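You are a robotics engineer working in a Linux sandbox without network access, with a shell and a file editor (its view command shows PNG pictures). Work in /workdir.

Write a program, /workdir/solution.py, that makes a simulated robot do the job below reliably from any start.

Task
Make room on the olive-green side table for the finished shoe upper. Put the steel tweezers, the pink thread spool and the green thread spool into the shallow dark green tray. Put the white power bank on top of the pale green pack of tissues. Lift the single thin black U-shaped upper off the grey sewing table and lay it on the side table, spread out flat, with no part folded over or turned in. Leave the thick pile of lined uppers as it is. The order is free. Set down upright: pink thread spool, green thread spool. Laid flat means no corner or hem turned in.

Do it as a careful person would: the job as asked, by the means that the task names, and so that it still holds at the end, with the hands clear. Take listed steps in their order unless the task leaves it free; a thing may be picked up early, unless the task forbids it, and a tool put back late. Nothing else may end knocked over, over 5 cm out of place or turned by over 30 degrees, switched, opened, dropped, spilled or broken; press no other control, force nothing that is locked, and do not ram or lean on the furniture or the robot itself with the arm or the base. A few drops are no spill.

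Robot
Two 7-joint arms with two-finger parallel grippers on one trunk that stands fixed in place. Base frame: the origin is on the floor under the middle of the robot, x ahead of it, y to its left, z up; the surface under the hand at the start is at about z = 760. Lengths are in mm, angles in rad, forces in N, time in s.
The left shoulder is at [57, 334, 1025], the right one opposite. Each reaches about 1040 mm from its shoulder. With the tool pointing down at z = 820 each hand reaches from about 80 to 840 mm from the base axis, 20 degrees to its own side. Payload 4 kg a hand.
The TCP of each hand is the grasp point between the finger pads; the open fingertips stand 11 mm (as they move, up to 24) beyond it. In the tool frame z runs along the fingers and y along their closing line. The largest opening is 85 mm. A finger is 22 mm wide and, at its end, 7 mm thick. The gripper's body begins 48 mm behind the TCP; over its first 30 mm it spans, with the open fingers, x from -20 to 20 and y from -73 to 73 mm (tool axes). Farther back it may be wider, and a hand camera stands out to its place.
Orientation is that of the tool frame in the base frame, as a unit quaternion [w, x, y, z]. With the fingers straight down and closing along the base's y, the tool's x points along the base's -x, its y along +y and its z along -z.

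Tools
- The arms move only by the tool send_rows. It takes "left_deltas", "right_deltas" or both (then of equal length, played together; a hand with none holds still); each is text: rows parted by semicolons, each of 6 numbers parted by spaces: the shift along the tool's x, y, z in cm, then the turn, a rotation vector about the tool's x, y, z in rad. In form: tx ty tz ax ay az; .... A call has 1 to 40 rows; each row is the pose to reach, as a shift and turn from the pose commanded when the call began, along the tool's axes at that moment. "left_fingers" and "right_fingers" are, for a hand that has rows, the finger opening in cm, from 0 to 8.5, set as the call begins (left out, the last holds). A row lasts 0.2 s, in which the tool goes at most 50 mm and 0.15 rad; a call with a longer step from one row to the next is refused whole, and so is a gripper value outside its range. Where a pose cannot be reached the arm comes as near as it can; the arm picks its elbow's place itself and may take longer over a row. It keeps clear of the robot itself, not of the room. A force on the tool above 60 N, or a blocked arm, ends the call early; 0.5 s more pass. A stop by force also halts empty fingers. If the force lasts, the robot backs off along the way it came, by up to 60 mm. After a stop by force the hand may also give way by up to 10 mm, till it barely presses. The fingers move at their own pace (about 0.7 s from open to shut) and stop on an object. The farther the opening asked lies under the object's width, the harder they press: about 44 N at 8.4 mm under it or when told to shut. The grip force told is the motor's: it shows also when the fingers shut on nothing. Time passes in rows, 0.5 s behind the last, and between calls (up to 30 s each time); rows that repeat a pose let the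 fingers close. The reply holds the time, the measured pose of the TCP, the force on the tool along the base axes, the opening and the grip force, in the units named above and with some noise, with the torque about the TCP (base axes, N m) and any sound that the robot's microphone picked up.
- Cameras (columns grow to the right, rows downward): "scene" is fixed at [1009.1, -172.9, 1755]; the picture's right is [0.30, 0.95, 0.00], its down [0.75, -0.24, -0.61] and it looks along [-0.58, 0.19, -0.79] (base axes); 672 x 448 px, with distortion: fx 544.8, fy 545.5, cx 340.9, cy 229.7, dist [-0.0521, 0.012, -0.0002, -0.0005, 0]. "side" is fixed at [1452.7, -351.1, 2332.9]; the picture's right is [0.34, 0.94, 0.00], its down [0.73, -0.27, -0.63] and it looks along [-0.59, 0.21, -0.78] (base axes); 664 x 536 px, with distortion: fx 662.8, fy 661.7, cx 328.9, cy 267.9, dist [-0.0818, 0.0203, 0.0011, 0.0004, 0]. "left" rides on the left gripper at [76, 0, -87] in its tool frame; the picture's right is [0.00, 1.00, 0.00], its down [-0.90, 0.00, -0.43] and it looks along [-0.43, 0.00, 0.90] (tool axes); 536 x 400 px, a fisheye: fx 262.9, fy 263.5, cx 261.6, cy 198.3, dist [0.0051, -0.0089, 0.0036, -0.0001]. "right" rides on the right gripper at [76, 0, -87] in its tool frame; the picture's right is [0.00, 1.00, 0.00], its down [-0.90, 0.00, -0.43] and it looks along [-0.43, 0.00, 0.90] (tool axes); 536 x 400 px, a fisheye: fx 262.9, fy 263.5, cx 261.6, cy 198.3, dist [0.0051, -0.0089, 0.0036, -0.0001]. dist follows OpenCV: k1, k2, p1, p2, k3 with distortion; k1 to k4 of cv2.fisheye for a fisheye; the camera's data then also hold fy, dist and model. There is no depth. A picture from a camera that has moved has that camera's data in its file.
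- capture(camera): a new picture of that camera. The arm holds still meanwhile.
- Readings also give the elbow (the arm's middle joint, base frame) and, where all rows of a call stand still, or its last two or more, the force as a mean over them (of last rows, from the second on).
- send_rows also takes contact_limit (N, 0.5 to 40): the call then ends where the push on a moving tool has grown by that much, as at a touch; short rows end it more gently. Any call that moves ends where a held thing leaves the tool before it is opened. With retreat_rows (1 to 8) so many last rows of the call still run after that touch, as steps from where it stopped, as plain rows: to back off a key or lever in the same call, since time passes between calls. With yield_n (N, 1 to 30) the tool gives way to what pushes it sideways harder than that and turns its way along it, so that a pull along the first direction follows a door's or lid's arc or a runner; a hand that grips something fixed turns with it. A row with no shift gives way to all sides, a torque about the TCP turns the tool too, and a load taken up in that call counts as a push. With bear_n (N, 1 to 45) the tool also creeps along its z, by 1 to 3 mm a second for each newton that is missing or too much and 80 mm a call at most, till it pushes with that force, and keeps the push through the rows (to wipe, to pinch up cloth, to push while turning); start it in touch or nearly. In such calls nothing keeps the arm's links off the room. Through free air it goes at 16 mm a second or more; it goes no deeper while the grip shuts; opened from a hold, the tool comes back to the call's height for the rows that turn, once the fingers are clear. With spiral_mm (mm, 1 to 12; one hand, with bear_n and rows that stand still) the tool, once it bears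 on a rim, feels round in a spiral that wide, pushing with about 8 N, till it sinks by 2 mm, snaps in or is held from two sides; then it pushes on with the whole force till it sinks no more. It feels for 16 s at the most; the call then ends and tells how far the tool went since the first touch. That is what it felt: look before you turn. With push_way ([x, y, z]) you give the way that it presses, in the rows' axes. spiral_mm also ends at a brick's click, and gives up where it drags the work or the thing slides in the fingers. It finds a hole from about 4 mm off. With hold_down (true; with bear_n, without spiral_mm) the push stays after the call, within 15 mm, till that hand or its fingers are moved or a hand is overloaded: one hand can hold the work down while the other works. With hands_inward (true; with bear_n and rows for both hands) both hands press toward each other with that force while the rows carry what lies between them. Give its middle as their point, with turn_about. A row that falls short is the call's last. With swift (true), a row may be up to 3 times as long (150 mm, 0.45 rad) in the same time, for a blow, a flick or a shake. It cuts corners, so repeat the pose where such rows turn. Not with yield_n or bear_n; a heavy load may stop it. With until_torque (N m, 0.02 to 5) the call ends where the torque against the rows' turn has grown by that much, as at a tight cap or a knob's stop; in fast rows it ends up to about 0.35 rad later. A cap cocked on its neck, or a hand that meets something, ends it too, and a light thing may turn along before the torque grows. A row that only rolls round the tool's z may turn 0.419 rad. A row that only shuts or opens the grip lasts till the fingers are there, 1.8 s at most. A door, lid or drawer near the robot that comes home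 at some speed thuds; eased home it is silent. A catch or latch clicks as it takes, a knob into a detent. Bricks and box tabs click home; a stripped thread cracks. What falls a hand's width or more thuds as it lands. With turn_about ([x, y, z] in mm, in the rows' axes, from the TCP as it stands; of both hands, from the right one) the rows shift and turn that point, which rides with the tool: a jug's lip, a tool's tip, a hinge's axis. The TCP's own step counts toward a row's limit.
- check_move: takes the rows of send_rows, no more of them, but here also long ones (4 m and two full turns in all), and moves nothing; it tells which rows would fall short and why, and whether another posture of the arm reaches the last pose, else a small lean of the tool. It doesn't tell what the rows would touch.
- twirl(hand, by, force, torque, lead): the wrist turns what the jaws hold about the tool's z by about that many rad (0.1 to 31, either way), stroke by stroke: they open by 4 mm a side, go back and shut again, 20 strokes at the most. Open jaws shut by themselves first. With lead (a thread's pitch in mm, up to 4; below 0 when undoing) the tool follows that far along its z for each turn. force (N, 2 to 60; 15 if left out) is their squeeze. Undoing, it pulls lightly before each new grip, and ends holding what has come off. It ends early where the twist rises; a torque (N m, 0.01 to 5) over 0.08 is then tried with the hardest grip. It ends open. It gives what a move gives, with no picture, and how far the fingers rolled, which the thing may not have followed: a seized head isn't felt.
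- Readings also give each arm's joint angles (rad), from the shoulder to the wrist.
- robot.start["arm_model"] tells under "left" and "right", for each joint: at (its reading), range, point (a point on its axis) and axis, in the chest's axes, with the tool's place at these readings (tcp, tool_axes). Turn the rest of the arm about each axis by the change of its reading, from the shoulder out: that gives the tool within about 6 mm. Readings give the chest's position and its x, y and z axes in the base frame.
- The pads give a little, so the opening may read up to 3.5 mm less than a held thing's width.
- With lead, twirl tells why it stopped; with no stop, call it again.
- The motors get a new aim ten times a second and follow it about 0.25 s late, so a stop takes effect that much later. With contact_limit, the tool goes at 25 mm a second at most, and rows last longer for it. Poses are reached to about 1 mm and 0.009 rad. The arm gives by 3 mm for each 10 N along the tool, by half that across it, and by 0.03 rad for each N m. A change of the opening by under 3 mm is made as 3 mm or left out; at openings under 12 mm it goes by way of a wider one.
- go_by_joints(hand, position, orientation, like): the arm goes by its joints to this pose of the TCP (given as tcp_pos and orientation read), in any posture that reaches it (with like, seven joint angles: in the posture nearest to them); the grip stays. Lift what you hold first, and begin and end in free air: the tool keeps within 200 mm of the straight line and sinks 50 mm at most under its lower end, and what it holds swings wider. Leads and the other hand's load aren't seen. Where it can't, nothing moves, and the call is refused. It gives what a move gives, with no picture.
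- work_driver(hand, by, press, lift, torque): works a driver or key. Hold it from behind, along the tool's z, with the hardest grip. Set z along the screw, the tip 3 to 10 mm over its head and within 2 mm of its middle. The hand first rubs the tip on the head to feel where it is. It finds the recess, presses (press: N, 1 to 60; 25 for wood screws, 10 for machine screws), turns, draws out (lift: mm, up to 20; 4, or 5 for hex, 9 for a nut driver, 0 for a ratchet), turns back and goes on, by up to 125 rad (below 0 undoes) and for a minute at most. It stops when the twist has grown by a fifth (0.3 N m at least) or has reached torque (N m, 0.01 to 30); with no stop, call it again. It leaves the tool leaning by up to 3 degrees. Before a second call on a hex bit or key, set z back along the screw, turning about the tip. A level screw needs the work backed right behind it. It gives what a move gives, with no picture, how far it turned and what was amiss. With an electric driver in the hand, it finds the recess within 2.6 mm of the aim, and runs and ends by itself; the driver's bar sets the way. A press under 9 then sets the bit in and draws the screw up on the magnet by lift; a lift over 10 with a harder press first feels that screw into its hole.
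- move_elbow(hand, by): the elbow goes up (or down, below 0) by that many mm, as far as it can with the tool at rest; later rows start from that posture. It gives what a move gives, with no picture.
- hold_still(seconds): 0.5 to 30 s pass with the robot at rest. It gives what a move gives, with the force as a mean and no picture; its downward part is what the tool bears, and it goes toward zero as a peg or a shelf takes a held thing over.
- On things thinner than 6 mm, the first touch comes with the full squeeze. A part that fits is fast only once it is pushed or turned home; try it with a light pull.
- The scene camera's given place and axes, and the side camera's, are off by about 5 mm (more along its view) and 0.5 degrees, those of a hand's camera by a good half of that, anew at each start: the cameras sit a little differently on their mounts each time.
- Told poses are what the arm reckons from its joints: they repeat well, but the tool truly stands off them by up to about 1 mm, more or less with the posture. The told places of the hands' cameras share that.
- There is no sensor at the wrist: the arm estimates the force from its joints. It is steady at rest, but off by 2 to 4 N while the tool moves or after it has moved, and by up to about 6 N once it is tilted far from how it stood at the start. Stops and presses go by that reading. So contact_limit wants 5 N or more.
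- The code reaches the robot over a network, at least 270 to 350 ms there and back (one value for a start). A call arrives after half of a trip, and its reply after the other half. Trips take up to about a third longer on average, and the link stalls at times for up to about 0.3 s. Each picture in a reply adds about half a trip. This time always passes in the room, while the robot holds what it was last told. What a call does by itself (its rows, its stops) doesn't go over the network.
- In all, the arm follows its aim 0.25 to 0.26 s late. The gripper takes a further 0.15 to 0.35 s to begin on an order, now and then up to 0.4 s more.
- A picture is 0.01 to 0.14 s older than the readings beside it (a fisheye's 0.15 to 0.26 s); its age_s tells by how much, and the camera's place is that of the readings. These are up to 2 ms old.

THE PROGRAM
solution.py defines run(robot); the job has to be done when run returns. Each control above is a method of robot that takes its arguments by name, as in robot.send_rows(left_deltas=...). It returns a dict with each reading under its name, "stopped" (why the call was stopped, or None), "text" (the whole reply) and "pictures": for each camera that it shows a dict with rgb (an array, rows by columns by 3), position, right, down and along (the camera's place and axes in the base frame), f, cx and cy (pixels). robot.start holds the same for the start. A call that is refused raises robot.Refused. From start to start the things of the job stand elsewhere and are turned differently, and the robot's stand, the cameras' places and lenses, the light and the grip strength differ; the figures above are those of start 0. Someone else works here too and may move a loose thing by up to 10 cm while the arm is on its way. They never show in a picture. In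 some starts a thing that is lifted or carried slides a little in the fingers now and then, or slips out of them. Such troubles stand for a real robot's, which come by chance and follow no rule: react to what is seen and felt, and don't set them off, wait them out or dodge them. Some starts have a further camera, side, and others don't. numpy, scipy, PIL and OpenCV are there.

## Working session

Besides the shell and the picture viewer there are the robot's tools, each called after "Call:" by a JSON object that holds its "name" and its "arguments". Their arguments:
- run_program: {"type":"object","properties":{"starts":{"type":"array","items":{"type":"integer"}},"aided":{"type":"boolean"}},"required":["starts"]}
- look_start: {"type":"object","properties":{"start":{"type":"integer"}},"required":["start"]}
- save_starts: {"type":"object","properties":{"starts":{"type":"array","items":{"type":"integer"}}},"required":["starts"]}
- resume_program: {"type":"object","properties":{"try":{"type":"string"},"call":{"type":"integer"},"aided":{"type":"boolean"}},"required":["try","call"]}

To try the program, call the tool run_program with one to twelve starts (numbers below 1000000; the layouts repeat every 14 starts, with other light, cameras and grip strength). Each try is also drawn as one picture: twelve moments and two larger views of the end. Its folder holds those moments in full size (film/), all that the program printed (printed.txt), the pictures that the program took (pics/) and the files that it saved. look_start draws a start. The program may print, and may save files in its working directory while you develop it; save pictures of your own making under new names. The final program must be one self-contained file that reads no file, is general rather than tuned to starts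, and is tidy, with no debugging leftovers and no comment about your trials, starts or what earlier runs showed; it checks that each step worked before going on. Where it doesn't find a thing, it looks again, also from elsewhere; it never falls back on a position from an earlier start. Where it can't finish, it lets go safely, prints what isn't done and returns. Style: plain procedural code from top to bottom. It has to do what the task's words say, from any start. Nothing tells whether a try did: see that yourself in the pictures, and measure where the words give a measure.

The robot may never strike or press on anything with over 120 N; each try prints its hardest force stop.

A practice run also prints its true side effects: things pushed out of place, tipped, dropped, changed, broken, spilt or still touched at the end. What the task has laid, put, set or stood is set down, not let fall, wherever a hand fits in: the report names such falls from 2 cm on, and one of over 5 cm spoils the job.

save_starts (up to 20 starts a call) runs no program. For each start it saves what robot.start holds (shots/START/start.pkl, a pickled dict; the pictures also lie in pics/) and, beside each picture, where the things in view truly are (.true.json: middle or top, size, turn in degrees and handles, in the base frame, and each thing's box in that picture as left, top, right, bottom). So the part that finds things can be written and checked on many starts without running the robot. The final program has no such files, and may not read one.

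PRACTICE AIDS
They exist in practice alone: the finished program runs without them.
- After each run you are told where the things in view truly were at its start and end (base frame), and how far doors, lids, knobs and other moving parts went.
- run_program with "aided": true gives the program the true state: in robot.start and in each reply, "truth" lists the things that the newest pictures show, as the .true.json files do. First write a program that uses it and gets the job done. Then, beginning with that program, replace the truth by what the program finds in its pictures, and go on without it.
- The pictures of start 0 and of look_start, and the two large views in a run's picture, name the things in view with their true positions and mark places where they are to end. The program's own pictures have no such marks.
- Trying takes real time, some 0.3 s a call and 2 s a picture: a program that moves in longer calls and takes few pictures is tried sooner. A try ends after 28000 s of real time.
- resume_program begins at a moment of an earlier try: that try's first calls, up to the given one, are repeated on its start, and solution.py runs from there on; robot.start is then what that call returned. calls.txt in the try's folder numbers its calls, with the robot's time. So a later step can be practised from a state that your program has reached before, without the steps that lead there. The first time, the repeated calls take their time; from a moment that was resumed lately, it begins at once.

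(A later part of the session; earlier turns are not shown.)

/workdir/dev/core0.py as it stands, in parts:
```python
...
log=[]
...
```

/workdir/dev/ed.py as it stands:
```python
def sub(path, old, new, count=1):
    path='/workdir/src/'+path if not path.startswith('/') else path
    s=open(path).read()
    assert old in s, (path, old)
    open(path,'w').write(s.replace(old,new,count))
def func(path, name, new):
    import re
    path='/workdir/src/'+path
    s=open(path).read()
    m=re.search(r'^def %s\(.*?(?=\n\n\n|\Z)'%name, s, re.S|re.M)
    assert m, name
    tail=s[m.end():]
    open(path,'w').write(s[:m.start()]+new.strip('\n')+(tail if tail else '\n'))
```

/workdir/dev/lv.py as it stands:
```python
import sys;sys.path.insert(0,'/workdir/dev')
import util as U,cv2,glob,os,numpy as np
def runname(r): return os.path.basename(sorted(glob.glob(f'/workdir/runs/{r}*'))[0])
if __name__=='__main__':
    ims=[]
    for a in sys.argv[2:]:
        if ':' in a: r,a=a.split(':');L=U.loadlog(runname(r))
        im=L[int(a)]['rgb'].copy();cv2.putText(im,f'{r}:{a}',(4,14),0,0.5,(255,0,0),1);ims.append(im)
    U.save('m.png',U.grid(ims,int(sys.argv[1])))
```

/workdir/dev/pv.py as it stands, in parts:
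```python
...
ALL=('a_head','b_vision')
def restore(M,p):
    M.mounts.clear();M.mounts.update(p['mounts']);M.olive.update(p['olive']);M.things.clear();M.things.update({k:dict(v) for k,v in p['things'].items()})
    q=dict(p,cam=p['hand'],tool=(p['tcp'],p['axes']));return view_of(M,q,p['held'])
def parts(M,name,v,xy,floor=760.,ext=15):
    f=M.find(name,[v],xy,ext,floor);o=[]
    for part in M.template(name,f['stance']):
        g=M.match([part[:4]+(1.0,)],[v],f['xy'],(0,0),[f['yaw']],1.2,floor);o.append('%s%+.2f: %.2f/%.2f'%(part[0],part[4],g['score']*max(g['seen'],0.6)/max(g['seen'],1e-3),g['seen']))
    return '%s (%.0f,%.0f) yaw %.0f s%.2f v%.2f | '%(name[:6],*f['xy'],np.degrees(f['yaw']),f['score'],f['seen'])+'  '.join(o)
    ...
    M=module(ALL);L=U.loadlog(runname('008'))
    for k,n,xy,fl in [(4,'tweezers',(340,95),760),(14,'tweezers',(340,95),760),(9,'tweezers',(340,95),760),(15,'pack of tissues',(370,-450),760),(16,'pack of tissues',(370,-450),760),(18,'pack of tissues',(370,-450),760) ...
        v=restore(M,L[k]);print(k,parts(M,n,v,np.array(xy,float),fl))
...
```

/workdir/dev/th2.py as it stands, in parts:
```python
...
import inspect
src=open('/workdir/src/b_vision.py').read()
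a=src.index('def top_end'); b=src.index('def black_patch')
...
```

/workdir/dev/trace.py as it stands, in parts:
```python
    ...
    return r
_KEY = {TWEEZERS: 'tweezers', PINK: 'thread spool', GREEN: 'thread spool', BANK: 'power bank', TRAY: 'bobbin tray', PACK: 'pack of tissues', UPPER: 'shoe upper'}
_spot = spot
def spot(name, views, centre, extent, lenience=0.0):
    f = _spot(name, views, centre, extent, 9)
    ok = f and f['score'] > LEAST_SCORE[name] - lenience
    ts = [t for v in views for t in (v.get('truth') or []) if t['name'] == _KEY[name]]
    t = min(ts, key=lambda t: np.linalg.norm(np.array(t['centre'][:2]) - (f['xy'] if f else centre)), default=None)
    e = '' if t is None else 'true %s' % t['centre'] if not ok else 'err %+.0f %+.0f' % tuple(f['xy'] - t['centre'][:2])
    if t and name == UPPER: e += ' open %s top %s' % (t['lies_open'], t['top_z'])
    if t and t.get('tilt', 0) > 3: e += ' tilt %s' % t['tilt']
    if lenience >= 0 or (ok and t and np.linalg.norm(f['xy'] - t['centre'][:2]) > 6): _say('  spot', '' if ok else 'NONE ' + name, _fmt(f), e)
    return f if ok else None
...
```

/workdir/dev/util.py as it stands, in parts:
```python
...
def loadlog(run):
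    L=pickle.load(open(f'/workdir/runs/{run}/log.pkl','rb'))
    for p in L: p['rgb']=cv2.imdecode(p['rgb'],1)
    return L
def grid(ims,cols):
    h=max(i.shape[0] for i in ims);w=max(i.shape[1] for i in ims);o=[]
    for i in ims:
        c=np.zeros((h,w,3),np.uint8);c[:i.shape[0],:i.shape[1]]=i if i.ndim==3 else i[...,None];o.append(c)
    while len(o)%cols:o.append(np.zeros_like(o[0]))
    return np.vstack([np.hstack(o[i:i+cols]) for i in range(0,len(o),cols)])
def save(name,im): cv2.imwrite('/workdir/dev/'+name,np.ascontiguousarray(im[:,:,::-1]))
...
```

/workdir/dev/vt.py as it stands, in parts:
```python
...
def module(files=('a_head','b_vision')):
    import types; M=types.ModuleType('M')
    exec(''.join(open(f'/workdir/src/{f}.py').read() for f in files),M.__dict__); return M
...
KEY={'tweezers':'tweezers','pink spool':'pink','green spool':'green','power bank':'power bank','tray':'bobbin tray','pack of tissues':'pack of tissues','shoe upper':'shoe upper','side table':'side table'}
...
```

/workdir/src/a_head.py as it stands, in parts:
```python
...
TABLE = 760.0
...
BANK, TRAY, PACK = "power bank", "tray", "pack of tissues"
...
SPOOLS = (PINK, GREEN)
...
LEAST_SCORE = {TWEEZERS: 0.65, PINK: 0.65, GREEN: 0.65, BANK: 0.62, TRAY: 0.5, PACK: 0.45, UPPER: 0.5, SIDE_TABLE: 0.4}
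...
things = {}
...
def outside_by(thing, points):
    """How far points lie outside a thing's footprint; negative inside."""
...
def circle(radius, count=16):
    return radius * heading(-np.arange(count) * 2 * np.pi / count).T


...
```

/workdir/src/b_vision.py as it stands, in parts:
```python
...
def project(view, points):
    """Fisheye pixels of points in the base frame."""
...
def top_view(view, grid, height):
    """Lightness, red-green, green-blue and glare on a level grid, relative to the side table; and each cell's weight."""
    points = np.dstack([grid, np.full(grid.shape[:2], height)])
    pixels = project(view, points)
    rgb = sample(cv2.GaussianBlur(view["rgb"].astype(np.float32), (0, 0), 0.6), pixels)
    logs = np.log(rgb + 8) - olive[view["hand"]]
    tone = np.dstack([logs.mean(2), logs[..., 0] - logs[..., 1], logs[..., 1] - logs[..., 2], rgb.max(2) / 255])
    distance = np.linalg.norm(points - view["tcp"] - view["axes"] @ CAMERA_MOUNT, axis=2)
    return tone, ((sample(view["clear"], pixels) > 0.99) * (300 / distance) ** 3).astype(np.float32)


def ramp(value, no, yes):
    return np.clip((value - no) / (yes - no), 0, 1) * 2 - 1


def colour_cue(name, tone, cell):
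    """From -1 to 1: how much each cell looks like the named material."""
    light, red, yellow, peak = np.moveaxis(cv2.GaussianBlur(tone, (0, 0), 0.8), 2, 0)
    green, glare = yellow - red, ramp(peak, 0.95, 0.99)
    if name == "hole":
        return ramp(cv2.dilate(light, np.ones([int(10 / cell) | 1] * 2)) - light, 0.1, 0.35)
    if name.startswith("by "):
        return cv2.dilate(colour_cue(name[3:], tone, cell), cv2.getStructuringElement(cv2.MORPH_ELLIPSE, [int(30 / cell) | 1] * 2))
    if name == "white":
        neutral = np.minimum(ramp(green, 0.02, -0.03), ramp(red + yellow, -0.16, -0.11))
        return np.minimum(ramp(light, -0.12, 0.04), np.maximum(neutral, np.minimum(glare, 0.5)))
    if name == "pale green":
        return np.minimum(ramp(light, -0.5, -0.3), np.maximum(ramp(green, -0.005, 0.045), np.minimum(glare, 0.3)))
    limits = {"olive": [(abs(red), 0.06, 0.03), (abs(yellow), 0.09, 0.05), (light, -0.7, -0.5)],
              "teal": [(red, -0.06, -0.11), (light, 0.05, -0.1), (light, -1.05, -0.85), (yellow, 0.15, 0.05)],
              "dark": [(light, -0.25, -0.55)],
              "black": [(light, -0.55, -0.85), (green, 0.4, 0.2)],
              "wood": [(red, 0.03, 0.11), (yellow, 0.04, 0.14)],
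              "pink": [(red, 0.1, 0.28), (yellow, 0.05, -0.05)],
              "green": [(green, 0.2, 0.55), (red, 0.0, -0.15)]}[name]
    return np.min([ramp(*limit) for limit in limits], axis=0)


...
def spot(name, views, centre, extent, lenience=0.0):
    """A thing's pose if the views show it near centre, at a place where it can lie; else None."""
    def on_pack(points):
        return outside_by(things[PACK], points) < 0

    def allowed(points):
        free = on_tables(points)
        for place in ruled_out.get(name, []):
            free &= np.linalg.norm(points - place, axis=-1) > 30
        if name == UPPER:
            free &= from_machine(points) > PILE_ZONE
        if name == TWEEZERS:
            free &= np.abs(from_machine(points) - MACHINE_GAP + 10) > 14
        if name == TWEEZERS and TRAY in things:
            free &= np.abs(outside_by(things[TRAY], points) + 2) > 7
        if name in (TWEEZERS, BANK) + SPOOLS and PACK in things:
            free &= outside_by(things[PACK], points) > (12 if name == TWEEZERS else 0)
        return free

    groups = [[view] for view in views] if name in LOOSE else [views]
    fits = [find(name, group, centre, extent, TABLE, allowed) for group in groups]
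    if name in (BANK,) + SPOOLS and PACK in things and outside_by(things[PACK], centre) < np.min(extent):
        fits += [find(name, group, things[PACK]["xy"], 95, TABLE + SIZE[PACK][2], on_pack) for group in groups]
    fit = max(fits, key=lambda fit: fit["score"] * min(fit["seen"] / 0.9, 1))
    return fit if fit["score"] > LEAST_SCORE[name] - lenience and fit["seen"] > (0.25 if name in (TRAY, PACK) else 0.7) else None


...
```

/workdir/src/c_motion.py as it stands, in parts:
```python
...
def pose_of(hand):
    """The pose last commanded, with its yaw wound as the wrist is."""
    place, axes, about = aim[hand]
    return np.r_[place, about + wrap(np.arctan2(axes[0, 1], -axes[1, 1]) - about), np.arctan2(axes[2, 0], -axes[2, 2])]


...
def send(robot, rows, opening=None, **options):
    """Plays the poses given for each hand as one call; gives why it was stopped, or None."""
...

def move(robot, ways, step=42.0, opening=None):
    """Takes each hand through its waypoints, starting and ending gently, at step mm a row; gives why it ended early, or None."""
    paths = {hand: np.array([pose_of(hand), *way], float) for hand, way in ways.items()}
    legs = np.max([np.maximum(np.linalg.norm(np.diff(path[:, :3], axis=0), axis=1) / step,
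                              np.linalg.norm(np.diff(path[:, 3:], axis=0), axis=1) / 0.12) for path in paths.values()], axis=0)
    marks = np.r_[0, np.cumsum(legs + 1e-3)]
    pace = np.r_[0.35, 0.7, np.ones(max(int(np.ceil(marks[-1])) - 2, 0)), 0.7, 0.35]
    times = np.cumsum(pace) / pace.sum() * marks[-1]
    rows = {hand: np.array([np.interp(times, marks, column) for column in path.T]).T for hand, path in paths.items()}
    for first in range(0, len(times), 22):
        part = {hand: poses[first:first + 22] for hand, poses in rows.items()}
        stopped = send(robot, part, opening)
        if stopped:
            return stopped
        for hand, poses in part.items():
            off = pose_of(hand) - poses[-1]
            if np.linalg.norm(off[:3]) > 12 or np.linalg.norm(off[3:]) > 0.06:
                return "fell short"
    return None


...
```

View /workdir/dev/m.png

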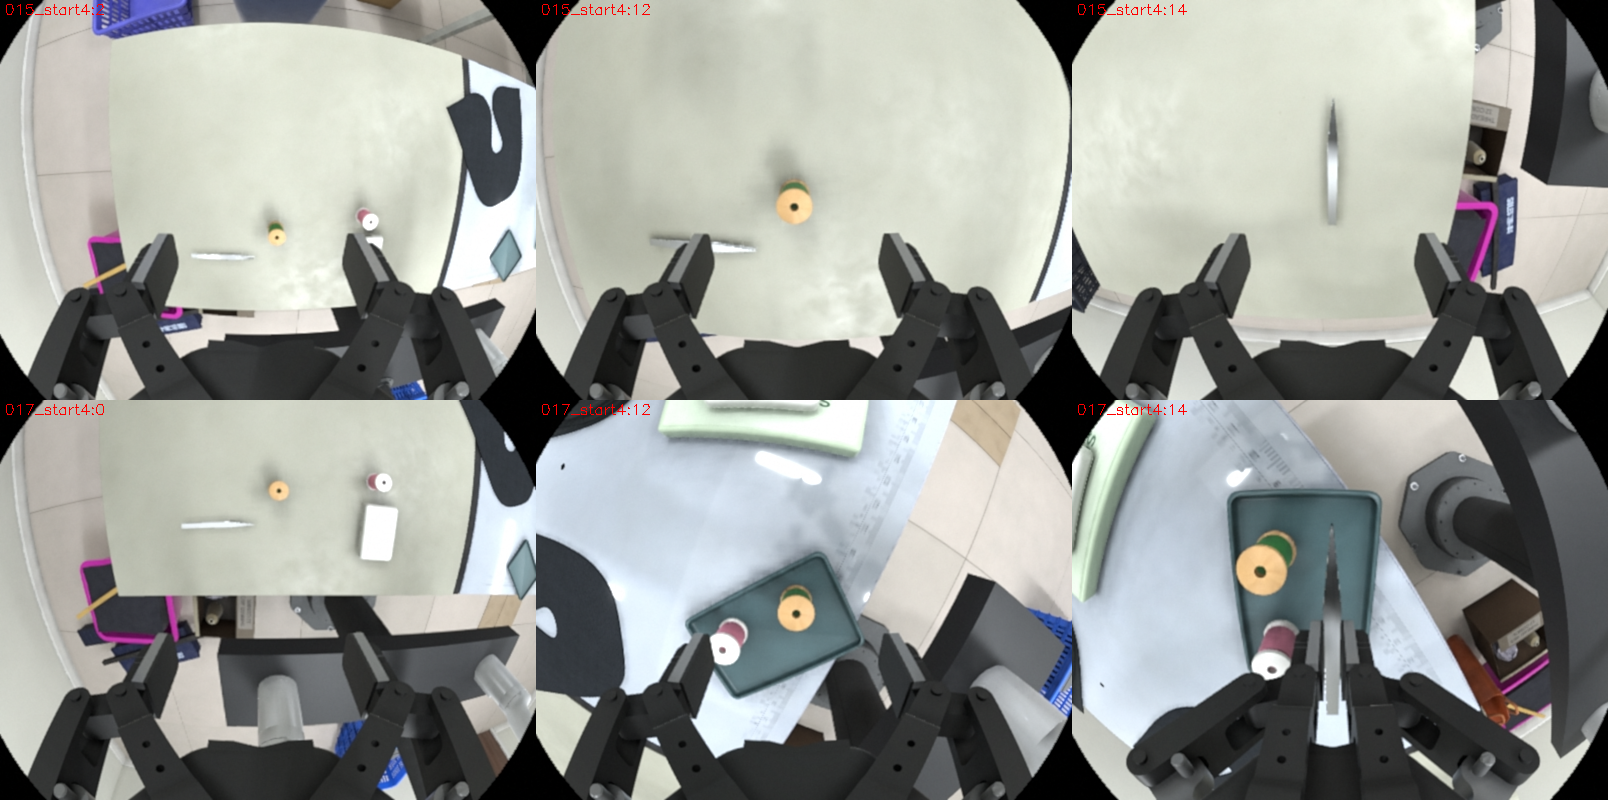

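```bash
cd /workdir; python - <<'E'
import sys; sys.path.insert(0,'dev')
from ed import *
sub('b_vision.py','rgb.max(2) / 255])','rgb.max(2) / 255, rgb.min(2) / 255])')
sub('b_vision.py','"""Lightness, red-green, green-blue and glare on a level grid, relative to the side table; and each cell\'s weight."""','"""Lightness, red-green and green-blue against the side table, and the highest and lowest channel, on a level grid; and each cell\'s weight."""')
sub('b_vision.py','light, red, yellow, peak = ','light, red, yellow, highest, lowest = ')
sub('b_vision.py','    green, glare = yellow - red, ramp(peak, 0.95, 0.99)\n','    green = yellow - red\n')
sub('b_vision.py','np.maximum(neutral, np.minimum(glare, 0.5))','np.maximum(neutral, ramp(lowest, 0.92, 0.96))')
sub('b_vision.py','np.minimum(glare, 0.3)','np.minimum(ramp(highest, 0.95, 0.99), 0.3)')
sub('b_vision.py','''and outside_by(things[PACK], centre) < np.min(extent):''','''and (np.abs(things[PACK]["xy"] - centre) < np.add(extent, 60)).all():''')
sub('b_vision.py','''    return fit if fit["score"] > LEAST_SCORE[name] - lenience and''','''    if name == BANK and fit["floor"] > TABLE:
        lenience += 0.15
    return fit if fit["score"] > LEAST_SCORE[name] - lenience and''')
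sub('/workdir/dev/trace.py',"ok = f and f['score'] > LEAST_SCORE[name] - lenience","ok = f and f['score'] > LEAST_SCORE[name] - lenience - 0.15 * (name == BANK and f['floor'] > TABLE)")
sub('c_motion.py','''        stopped = send(robot, part, opening)
        if stopped:
            return stopped
        for hand, poses in part.items():
            off = pose_of(hand) - poses[-1]
            if np.linalg.norm(off[:3]) > 12 or np.linalg.norm(off[3:]) > 0.06:
                return "fell short"
''','''        stopped = send(robot, part, opening)
        if not stopped and 4 < short_by(part) < 30:
            stopped = send(robot, {hand: [poses[-1]] * 2 for hand, poses in part.items()})
        if stopped or short_by(part) > 10:
            return stopped or "fell short"
''')
sub('c_motion.py','def move(robot','''def short_by(rows):
    """How far, in mm at the hand's length, the hands stand off their last rows."""
    return max(np.linalg.norm((pose_of(hand) - poses[-1]) * (1, 1, 1, 150, 150)) for hand, poses in rows.items())


def move(robot''')
E
cat > dev/te.py <<'E'
from pv import *
import glob,os,collections
M=module(ALL); target=float(sys.argv[1]); R=collections.defaultdict(list)
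KEY2={M.TWEEZERS:'tweezers',M.PINK:'thread spool',M.GREEN:'thread spool',M.BANK:'power bank',M.TRAY:'bobbin tray',M.PACK:'pack of tissues'}
for d in sorted(sum([glob.glob(f'/workdir/runs/{r}*') for r in sys.argv[2:]],[])):
    L=U.loadlog(os.path.basename(d))
    for i,p in enumerate(L):
        if p['tcp'][2]>950 or not p['olive'] or not p['truth']: continue
        if target:
            g=target/(np.exp(p['olive'][p['hand']][1])-8); p['rgb']=np.clip(p['rgb']*g,0,255).astype(np.uint8)
            p['olive']={h:np.log(np.minimum((np.exp(o)-8)*g,255)+8).astype(np.float32) for h,o in p['olive'].items()}
        v=restore(M,p)
        for n,k in KEY2.items():
            ts=[t for t in p['truth'] if t['name']==k]
            if n in M.SPOOLS:
                if len(ts)<2: continue
                ts=[ts[M.SPOOLS.index(n)]]
            if not ts or (p['held'] is not None and n in M.LOOSE): continue
            c=np.array(ts[0]['centre'])
            if np.linalg.norm(c[:2]-p['tcp'][:2])>70: continue
            f=M.spot(n,[v],c[:2]+(7,-9),130,9)
            key=n+(' held' if p['held'] is not None else '')+(' on pack' if n==M.BANK and c[2]>785 else '')
            if f: R[key].append((round(f['score'],2),round(float(np.linalg.norm(f['xy']-c[:2]))),os.path.basename(d)[9:]+':%d'%i,f['stance'][0]))
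for k,r in R.items():
    print('%-22s n=%d med %.2f'%(k,len(r),np.median([x[0] for x in r])),'low',*['%.2f/%d/%s'%x[:3] for x in sorted(r)[:3]],'| err',*['%.2f/%d/%s'%x[:3] for x in sorted(r,key=lambda x:-x[1])[:2]],'| stance',sum(x[3]!='u' for x in r))
E
cd dev; (python te.py 0 017 > te0.txt & python te.py 228 017 > te1.txt; wait); cat te0.txt; echo; cat te1.txt
```

```text
tweezers               n=32 med 0.91 low 0.70/2/69:12 0.82/5/69:9 0.82/7/68:6 | err 0.89/10/68:12 0.82/7/68:6 | stance 0
tray held              n=21 med 0.90 low 0.72/2/66:11 0.75/2/4:14 0.75/2/65:10 | err 0.95/5/1:8 0.96/5/69:8 | stance 0
tray                   n=30 med 0.85 low 0.67/3/68:12 0.68/2/66:12 0.75/3/61:17 | err 0.75/4/69:12 0.90/3/1:9 | stance 0
green spool            n=27 med 1.00 low 0.60/1/65:11 0.87/0/4:19 0.96/1/1:15 | err 1.00/2/1:7 0.99/2/4:10 | stance 0
power bank             n=12 med 0.84 low 0.74/3/61:20 0.75/2/68:13 0.76/3/68:15 | err 0.74/3/61:20 0.76/3/68:15 | stance 0
pack of tissues held   n=7 med 0.69 low 0.64/5/65:13 0.65/2/66:14 0.67/2/1:11 | err 0.64/5/65:13 0.67/2/1:11 | stance 0
power bank on pack     n=16 med 0.80 low 0.76/1/66:18 0.78/1/66:64 0.78/3/65:14 | err 0.80/4/61:25 0.81/3/4:9 | stance 0
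pack of tissues        n=16 med 0.84 low 0.66/4/65:14 0.71/2/61:22 0.72/2/65:20 | err 0.66/4/65:14 0.82/3/1:18 | stance 0
pink spool             n=24 med 1.00 low 0.89/1/68:21 0.99/1/1:13 0.99/1/4:15 | err 0.99/2/65:7 0.99/2/65:9 | stance 0

tweezers               n=32 med 0.90 low 0.69/2/69:12 0.82/6/68:6 0.83/3/1:4 | err 0.85/11/68:12 0.86/6/65:17 | stance 0
tray held              n=21 med 0.90 low 0.72/2/66:11 0.73/2/65:10 0.75/2/4:14 | err 0.96/5/1:8 0.97/5/69:8 | stance 0
tray                   n=30 med 0.85 low 0.68/2/66:12 0.68/3/68:12 0.73/4/69:12 | err 0.85/4/68:6 0.73/4/69:12 | stance 0
green spool            n=27 med 0.96 low 0.49/0/66:9 0.59/2/61:12 0.60/1/65:11 | err 0.77/7/68:7 0.60/6/68:12 | stance 2
power bank             n=12 med 0.83 low 0.72/3/61:20 0.73/1/65:12 0.73/2/68:13 | err 0.72/3/61:20 0.74/3/68:15 | stance 0
pack of tissues held   n=7 med 0.56 low 0.48/1/1:11 0.55/1/4:8 0.55/5/69:14 | err 0.56/15/68:16 0.55/5/69:14 | stance 0
power bank on pack     n=16 med 0.59 low 0.35/60/1:12 0.44/4/65:14 0.45/54/1:18 | err 0.35/60/1:12 0.45/54/1:18 | stance 0
pack of tissues        n=16 med 0.71 low 0.32/1/65:20 0.32/2/1:18 0.36/2/65:14 | err 0.32/2/1:18 0.68/2/4:9 | stance 0
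pink spool             n=24 med 0.99 low 0.90/1/68:21 0.96/1/65:17 0.96/2/68:7 | err 0.99/2/65:7 0.97/2/65:9 | stance 0
```

```bash
cd /workdir/dev; cat > t1.py <<'E'
from pv import *
M=module(ALL); ims=[]
np.set_printoptions(precision=2)
for a in sys.argv[1:]:
    run,k,n=a.split(':'); p=U.loadlog(runname(run))[int(k)]; v=restore(M,p)
    n=next(x for x in KEY if x.startswith(n)); ts=[t for t in p['truth'] if t['name']==KEY[n].replace('pink','thread spool').replace('green','thread spool')]
    c=np.array(ts[-1 if n==M.GREEN else 0]['centre'],float); print(a,c,parts(M,n,v,c[:2],760.+24*(c[2]>790)), M.top_view(v,c[:2]+M.circle(9,4).reshape(2,2,2),c[2]+21)[0].mean((0,1)) if 'spool' in n else '')
    u,w=M.project(v,c).astype(int); ims.append(cv2.resize(cv2.copyMakeBorder(p['rgb'],110,110,110,110,0)[w:w+220,u:u+220],None,fx=1.5,fy=1.5))
U.save('m.png',U.grid(ims,4))
E
python t1.py 017_start65:11:gr 017_start4:19:gr 017_start69:12:tw 017_start68:12:tw
```

```text
017_start65:11:gr [ 358. -394.  785.] green  (357,-395) yaw 0 s0.60 v1.00 | wood+0.33: 1.00/1.00  hole+0.20: 0.45/1.00  edge+0.27: 1.00/1.00  by green+0.20: -1.00/1.00 [-0.28  0.2   0.26  0.73  0.4 ]
017_start4:19:gr [ 377. -344.  785.] green  (377,-344) yaw 0 s0.87 v1.00 | wood+0.33: 1.00/1.00  hole+0.20: 0.93/1.00  edge+0.27: 1.00/1.00  by green+0.20: -1.00/1.00 [-0.07  0.19  0.23  0.75  0.43]
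017_start69:12:tw [ 340. -195.  768.] tweeze (342,-191) yaw 20 s0.70 v1.00 | bar+0.50: 0.92/1.00  bar-0.20: -0.69/1.00  lone bar+0.18: 0.25/1.00  black-0.12: -0.20/1.00 
017_start68:12:tw [ 371. -325.  768.] tweeze (380,-328) yaw 165 s0.89 v0.87 | bar+0.50: 0.92/0.90  bar-0.20: -0.88/0.50  lone bar+0.18: 0.91/0.91  black-0.12: -1.00/1.00 
```

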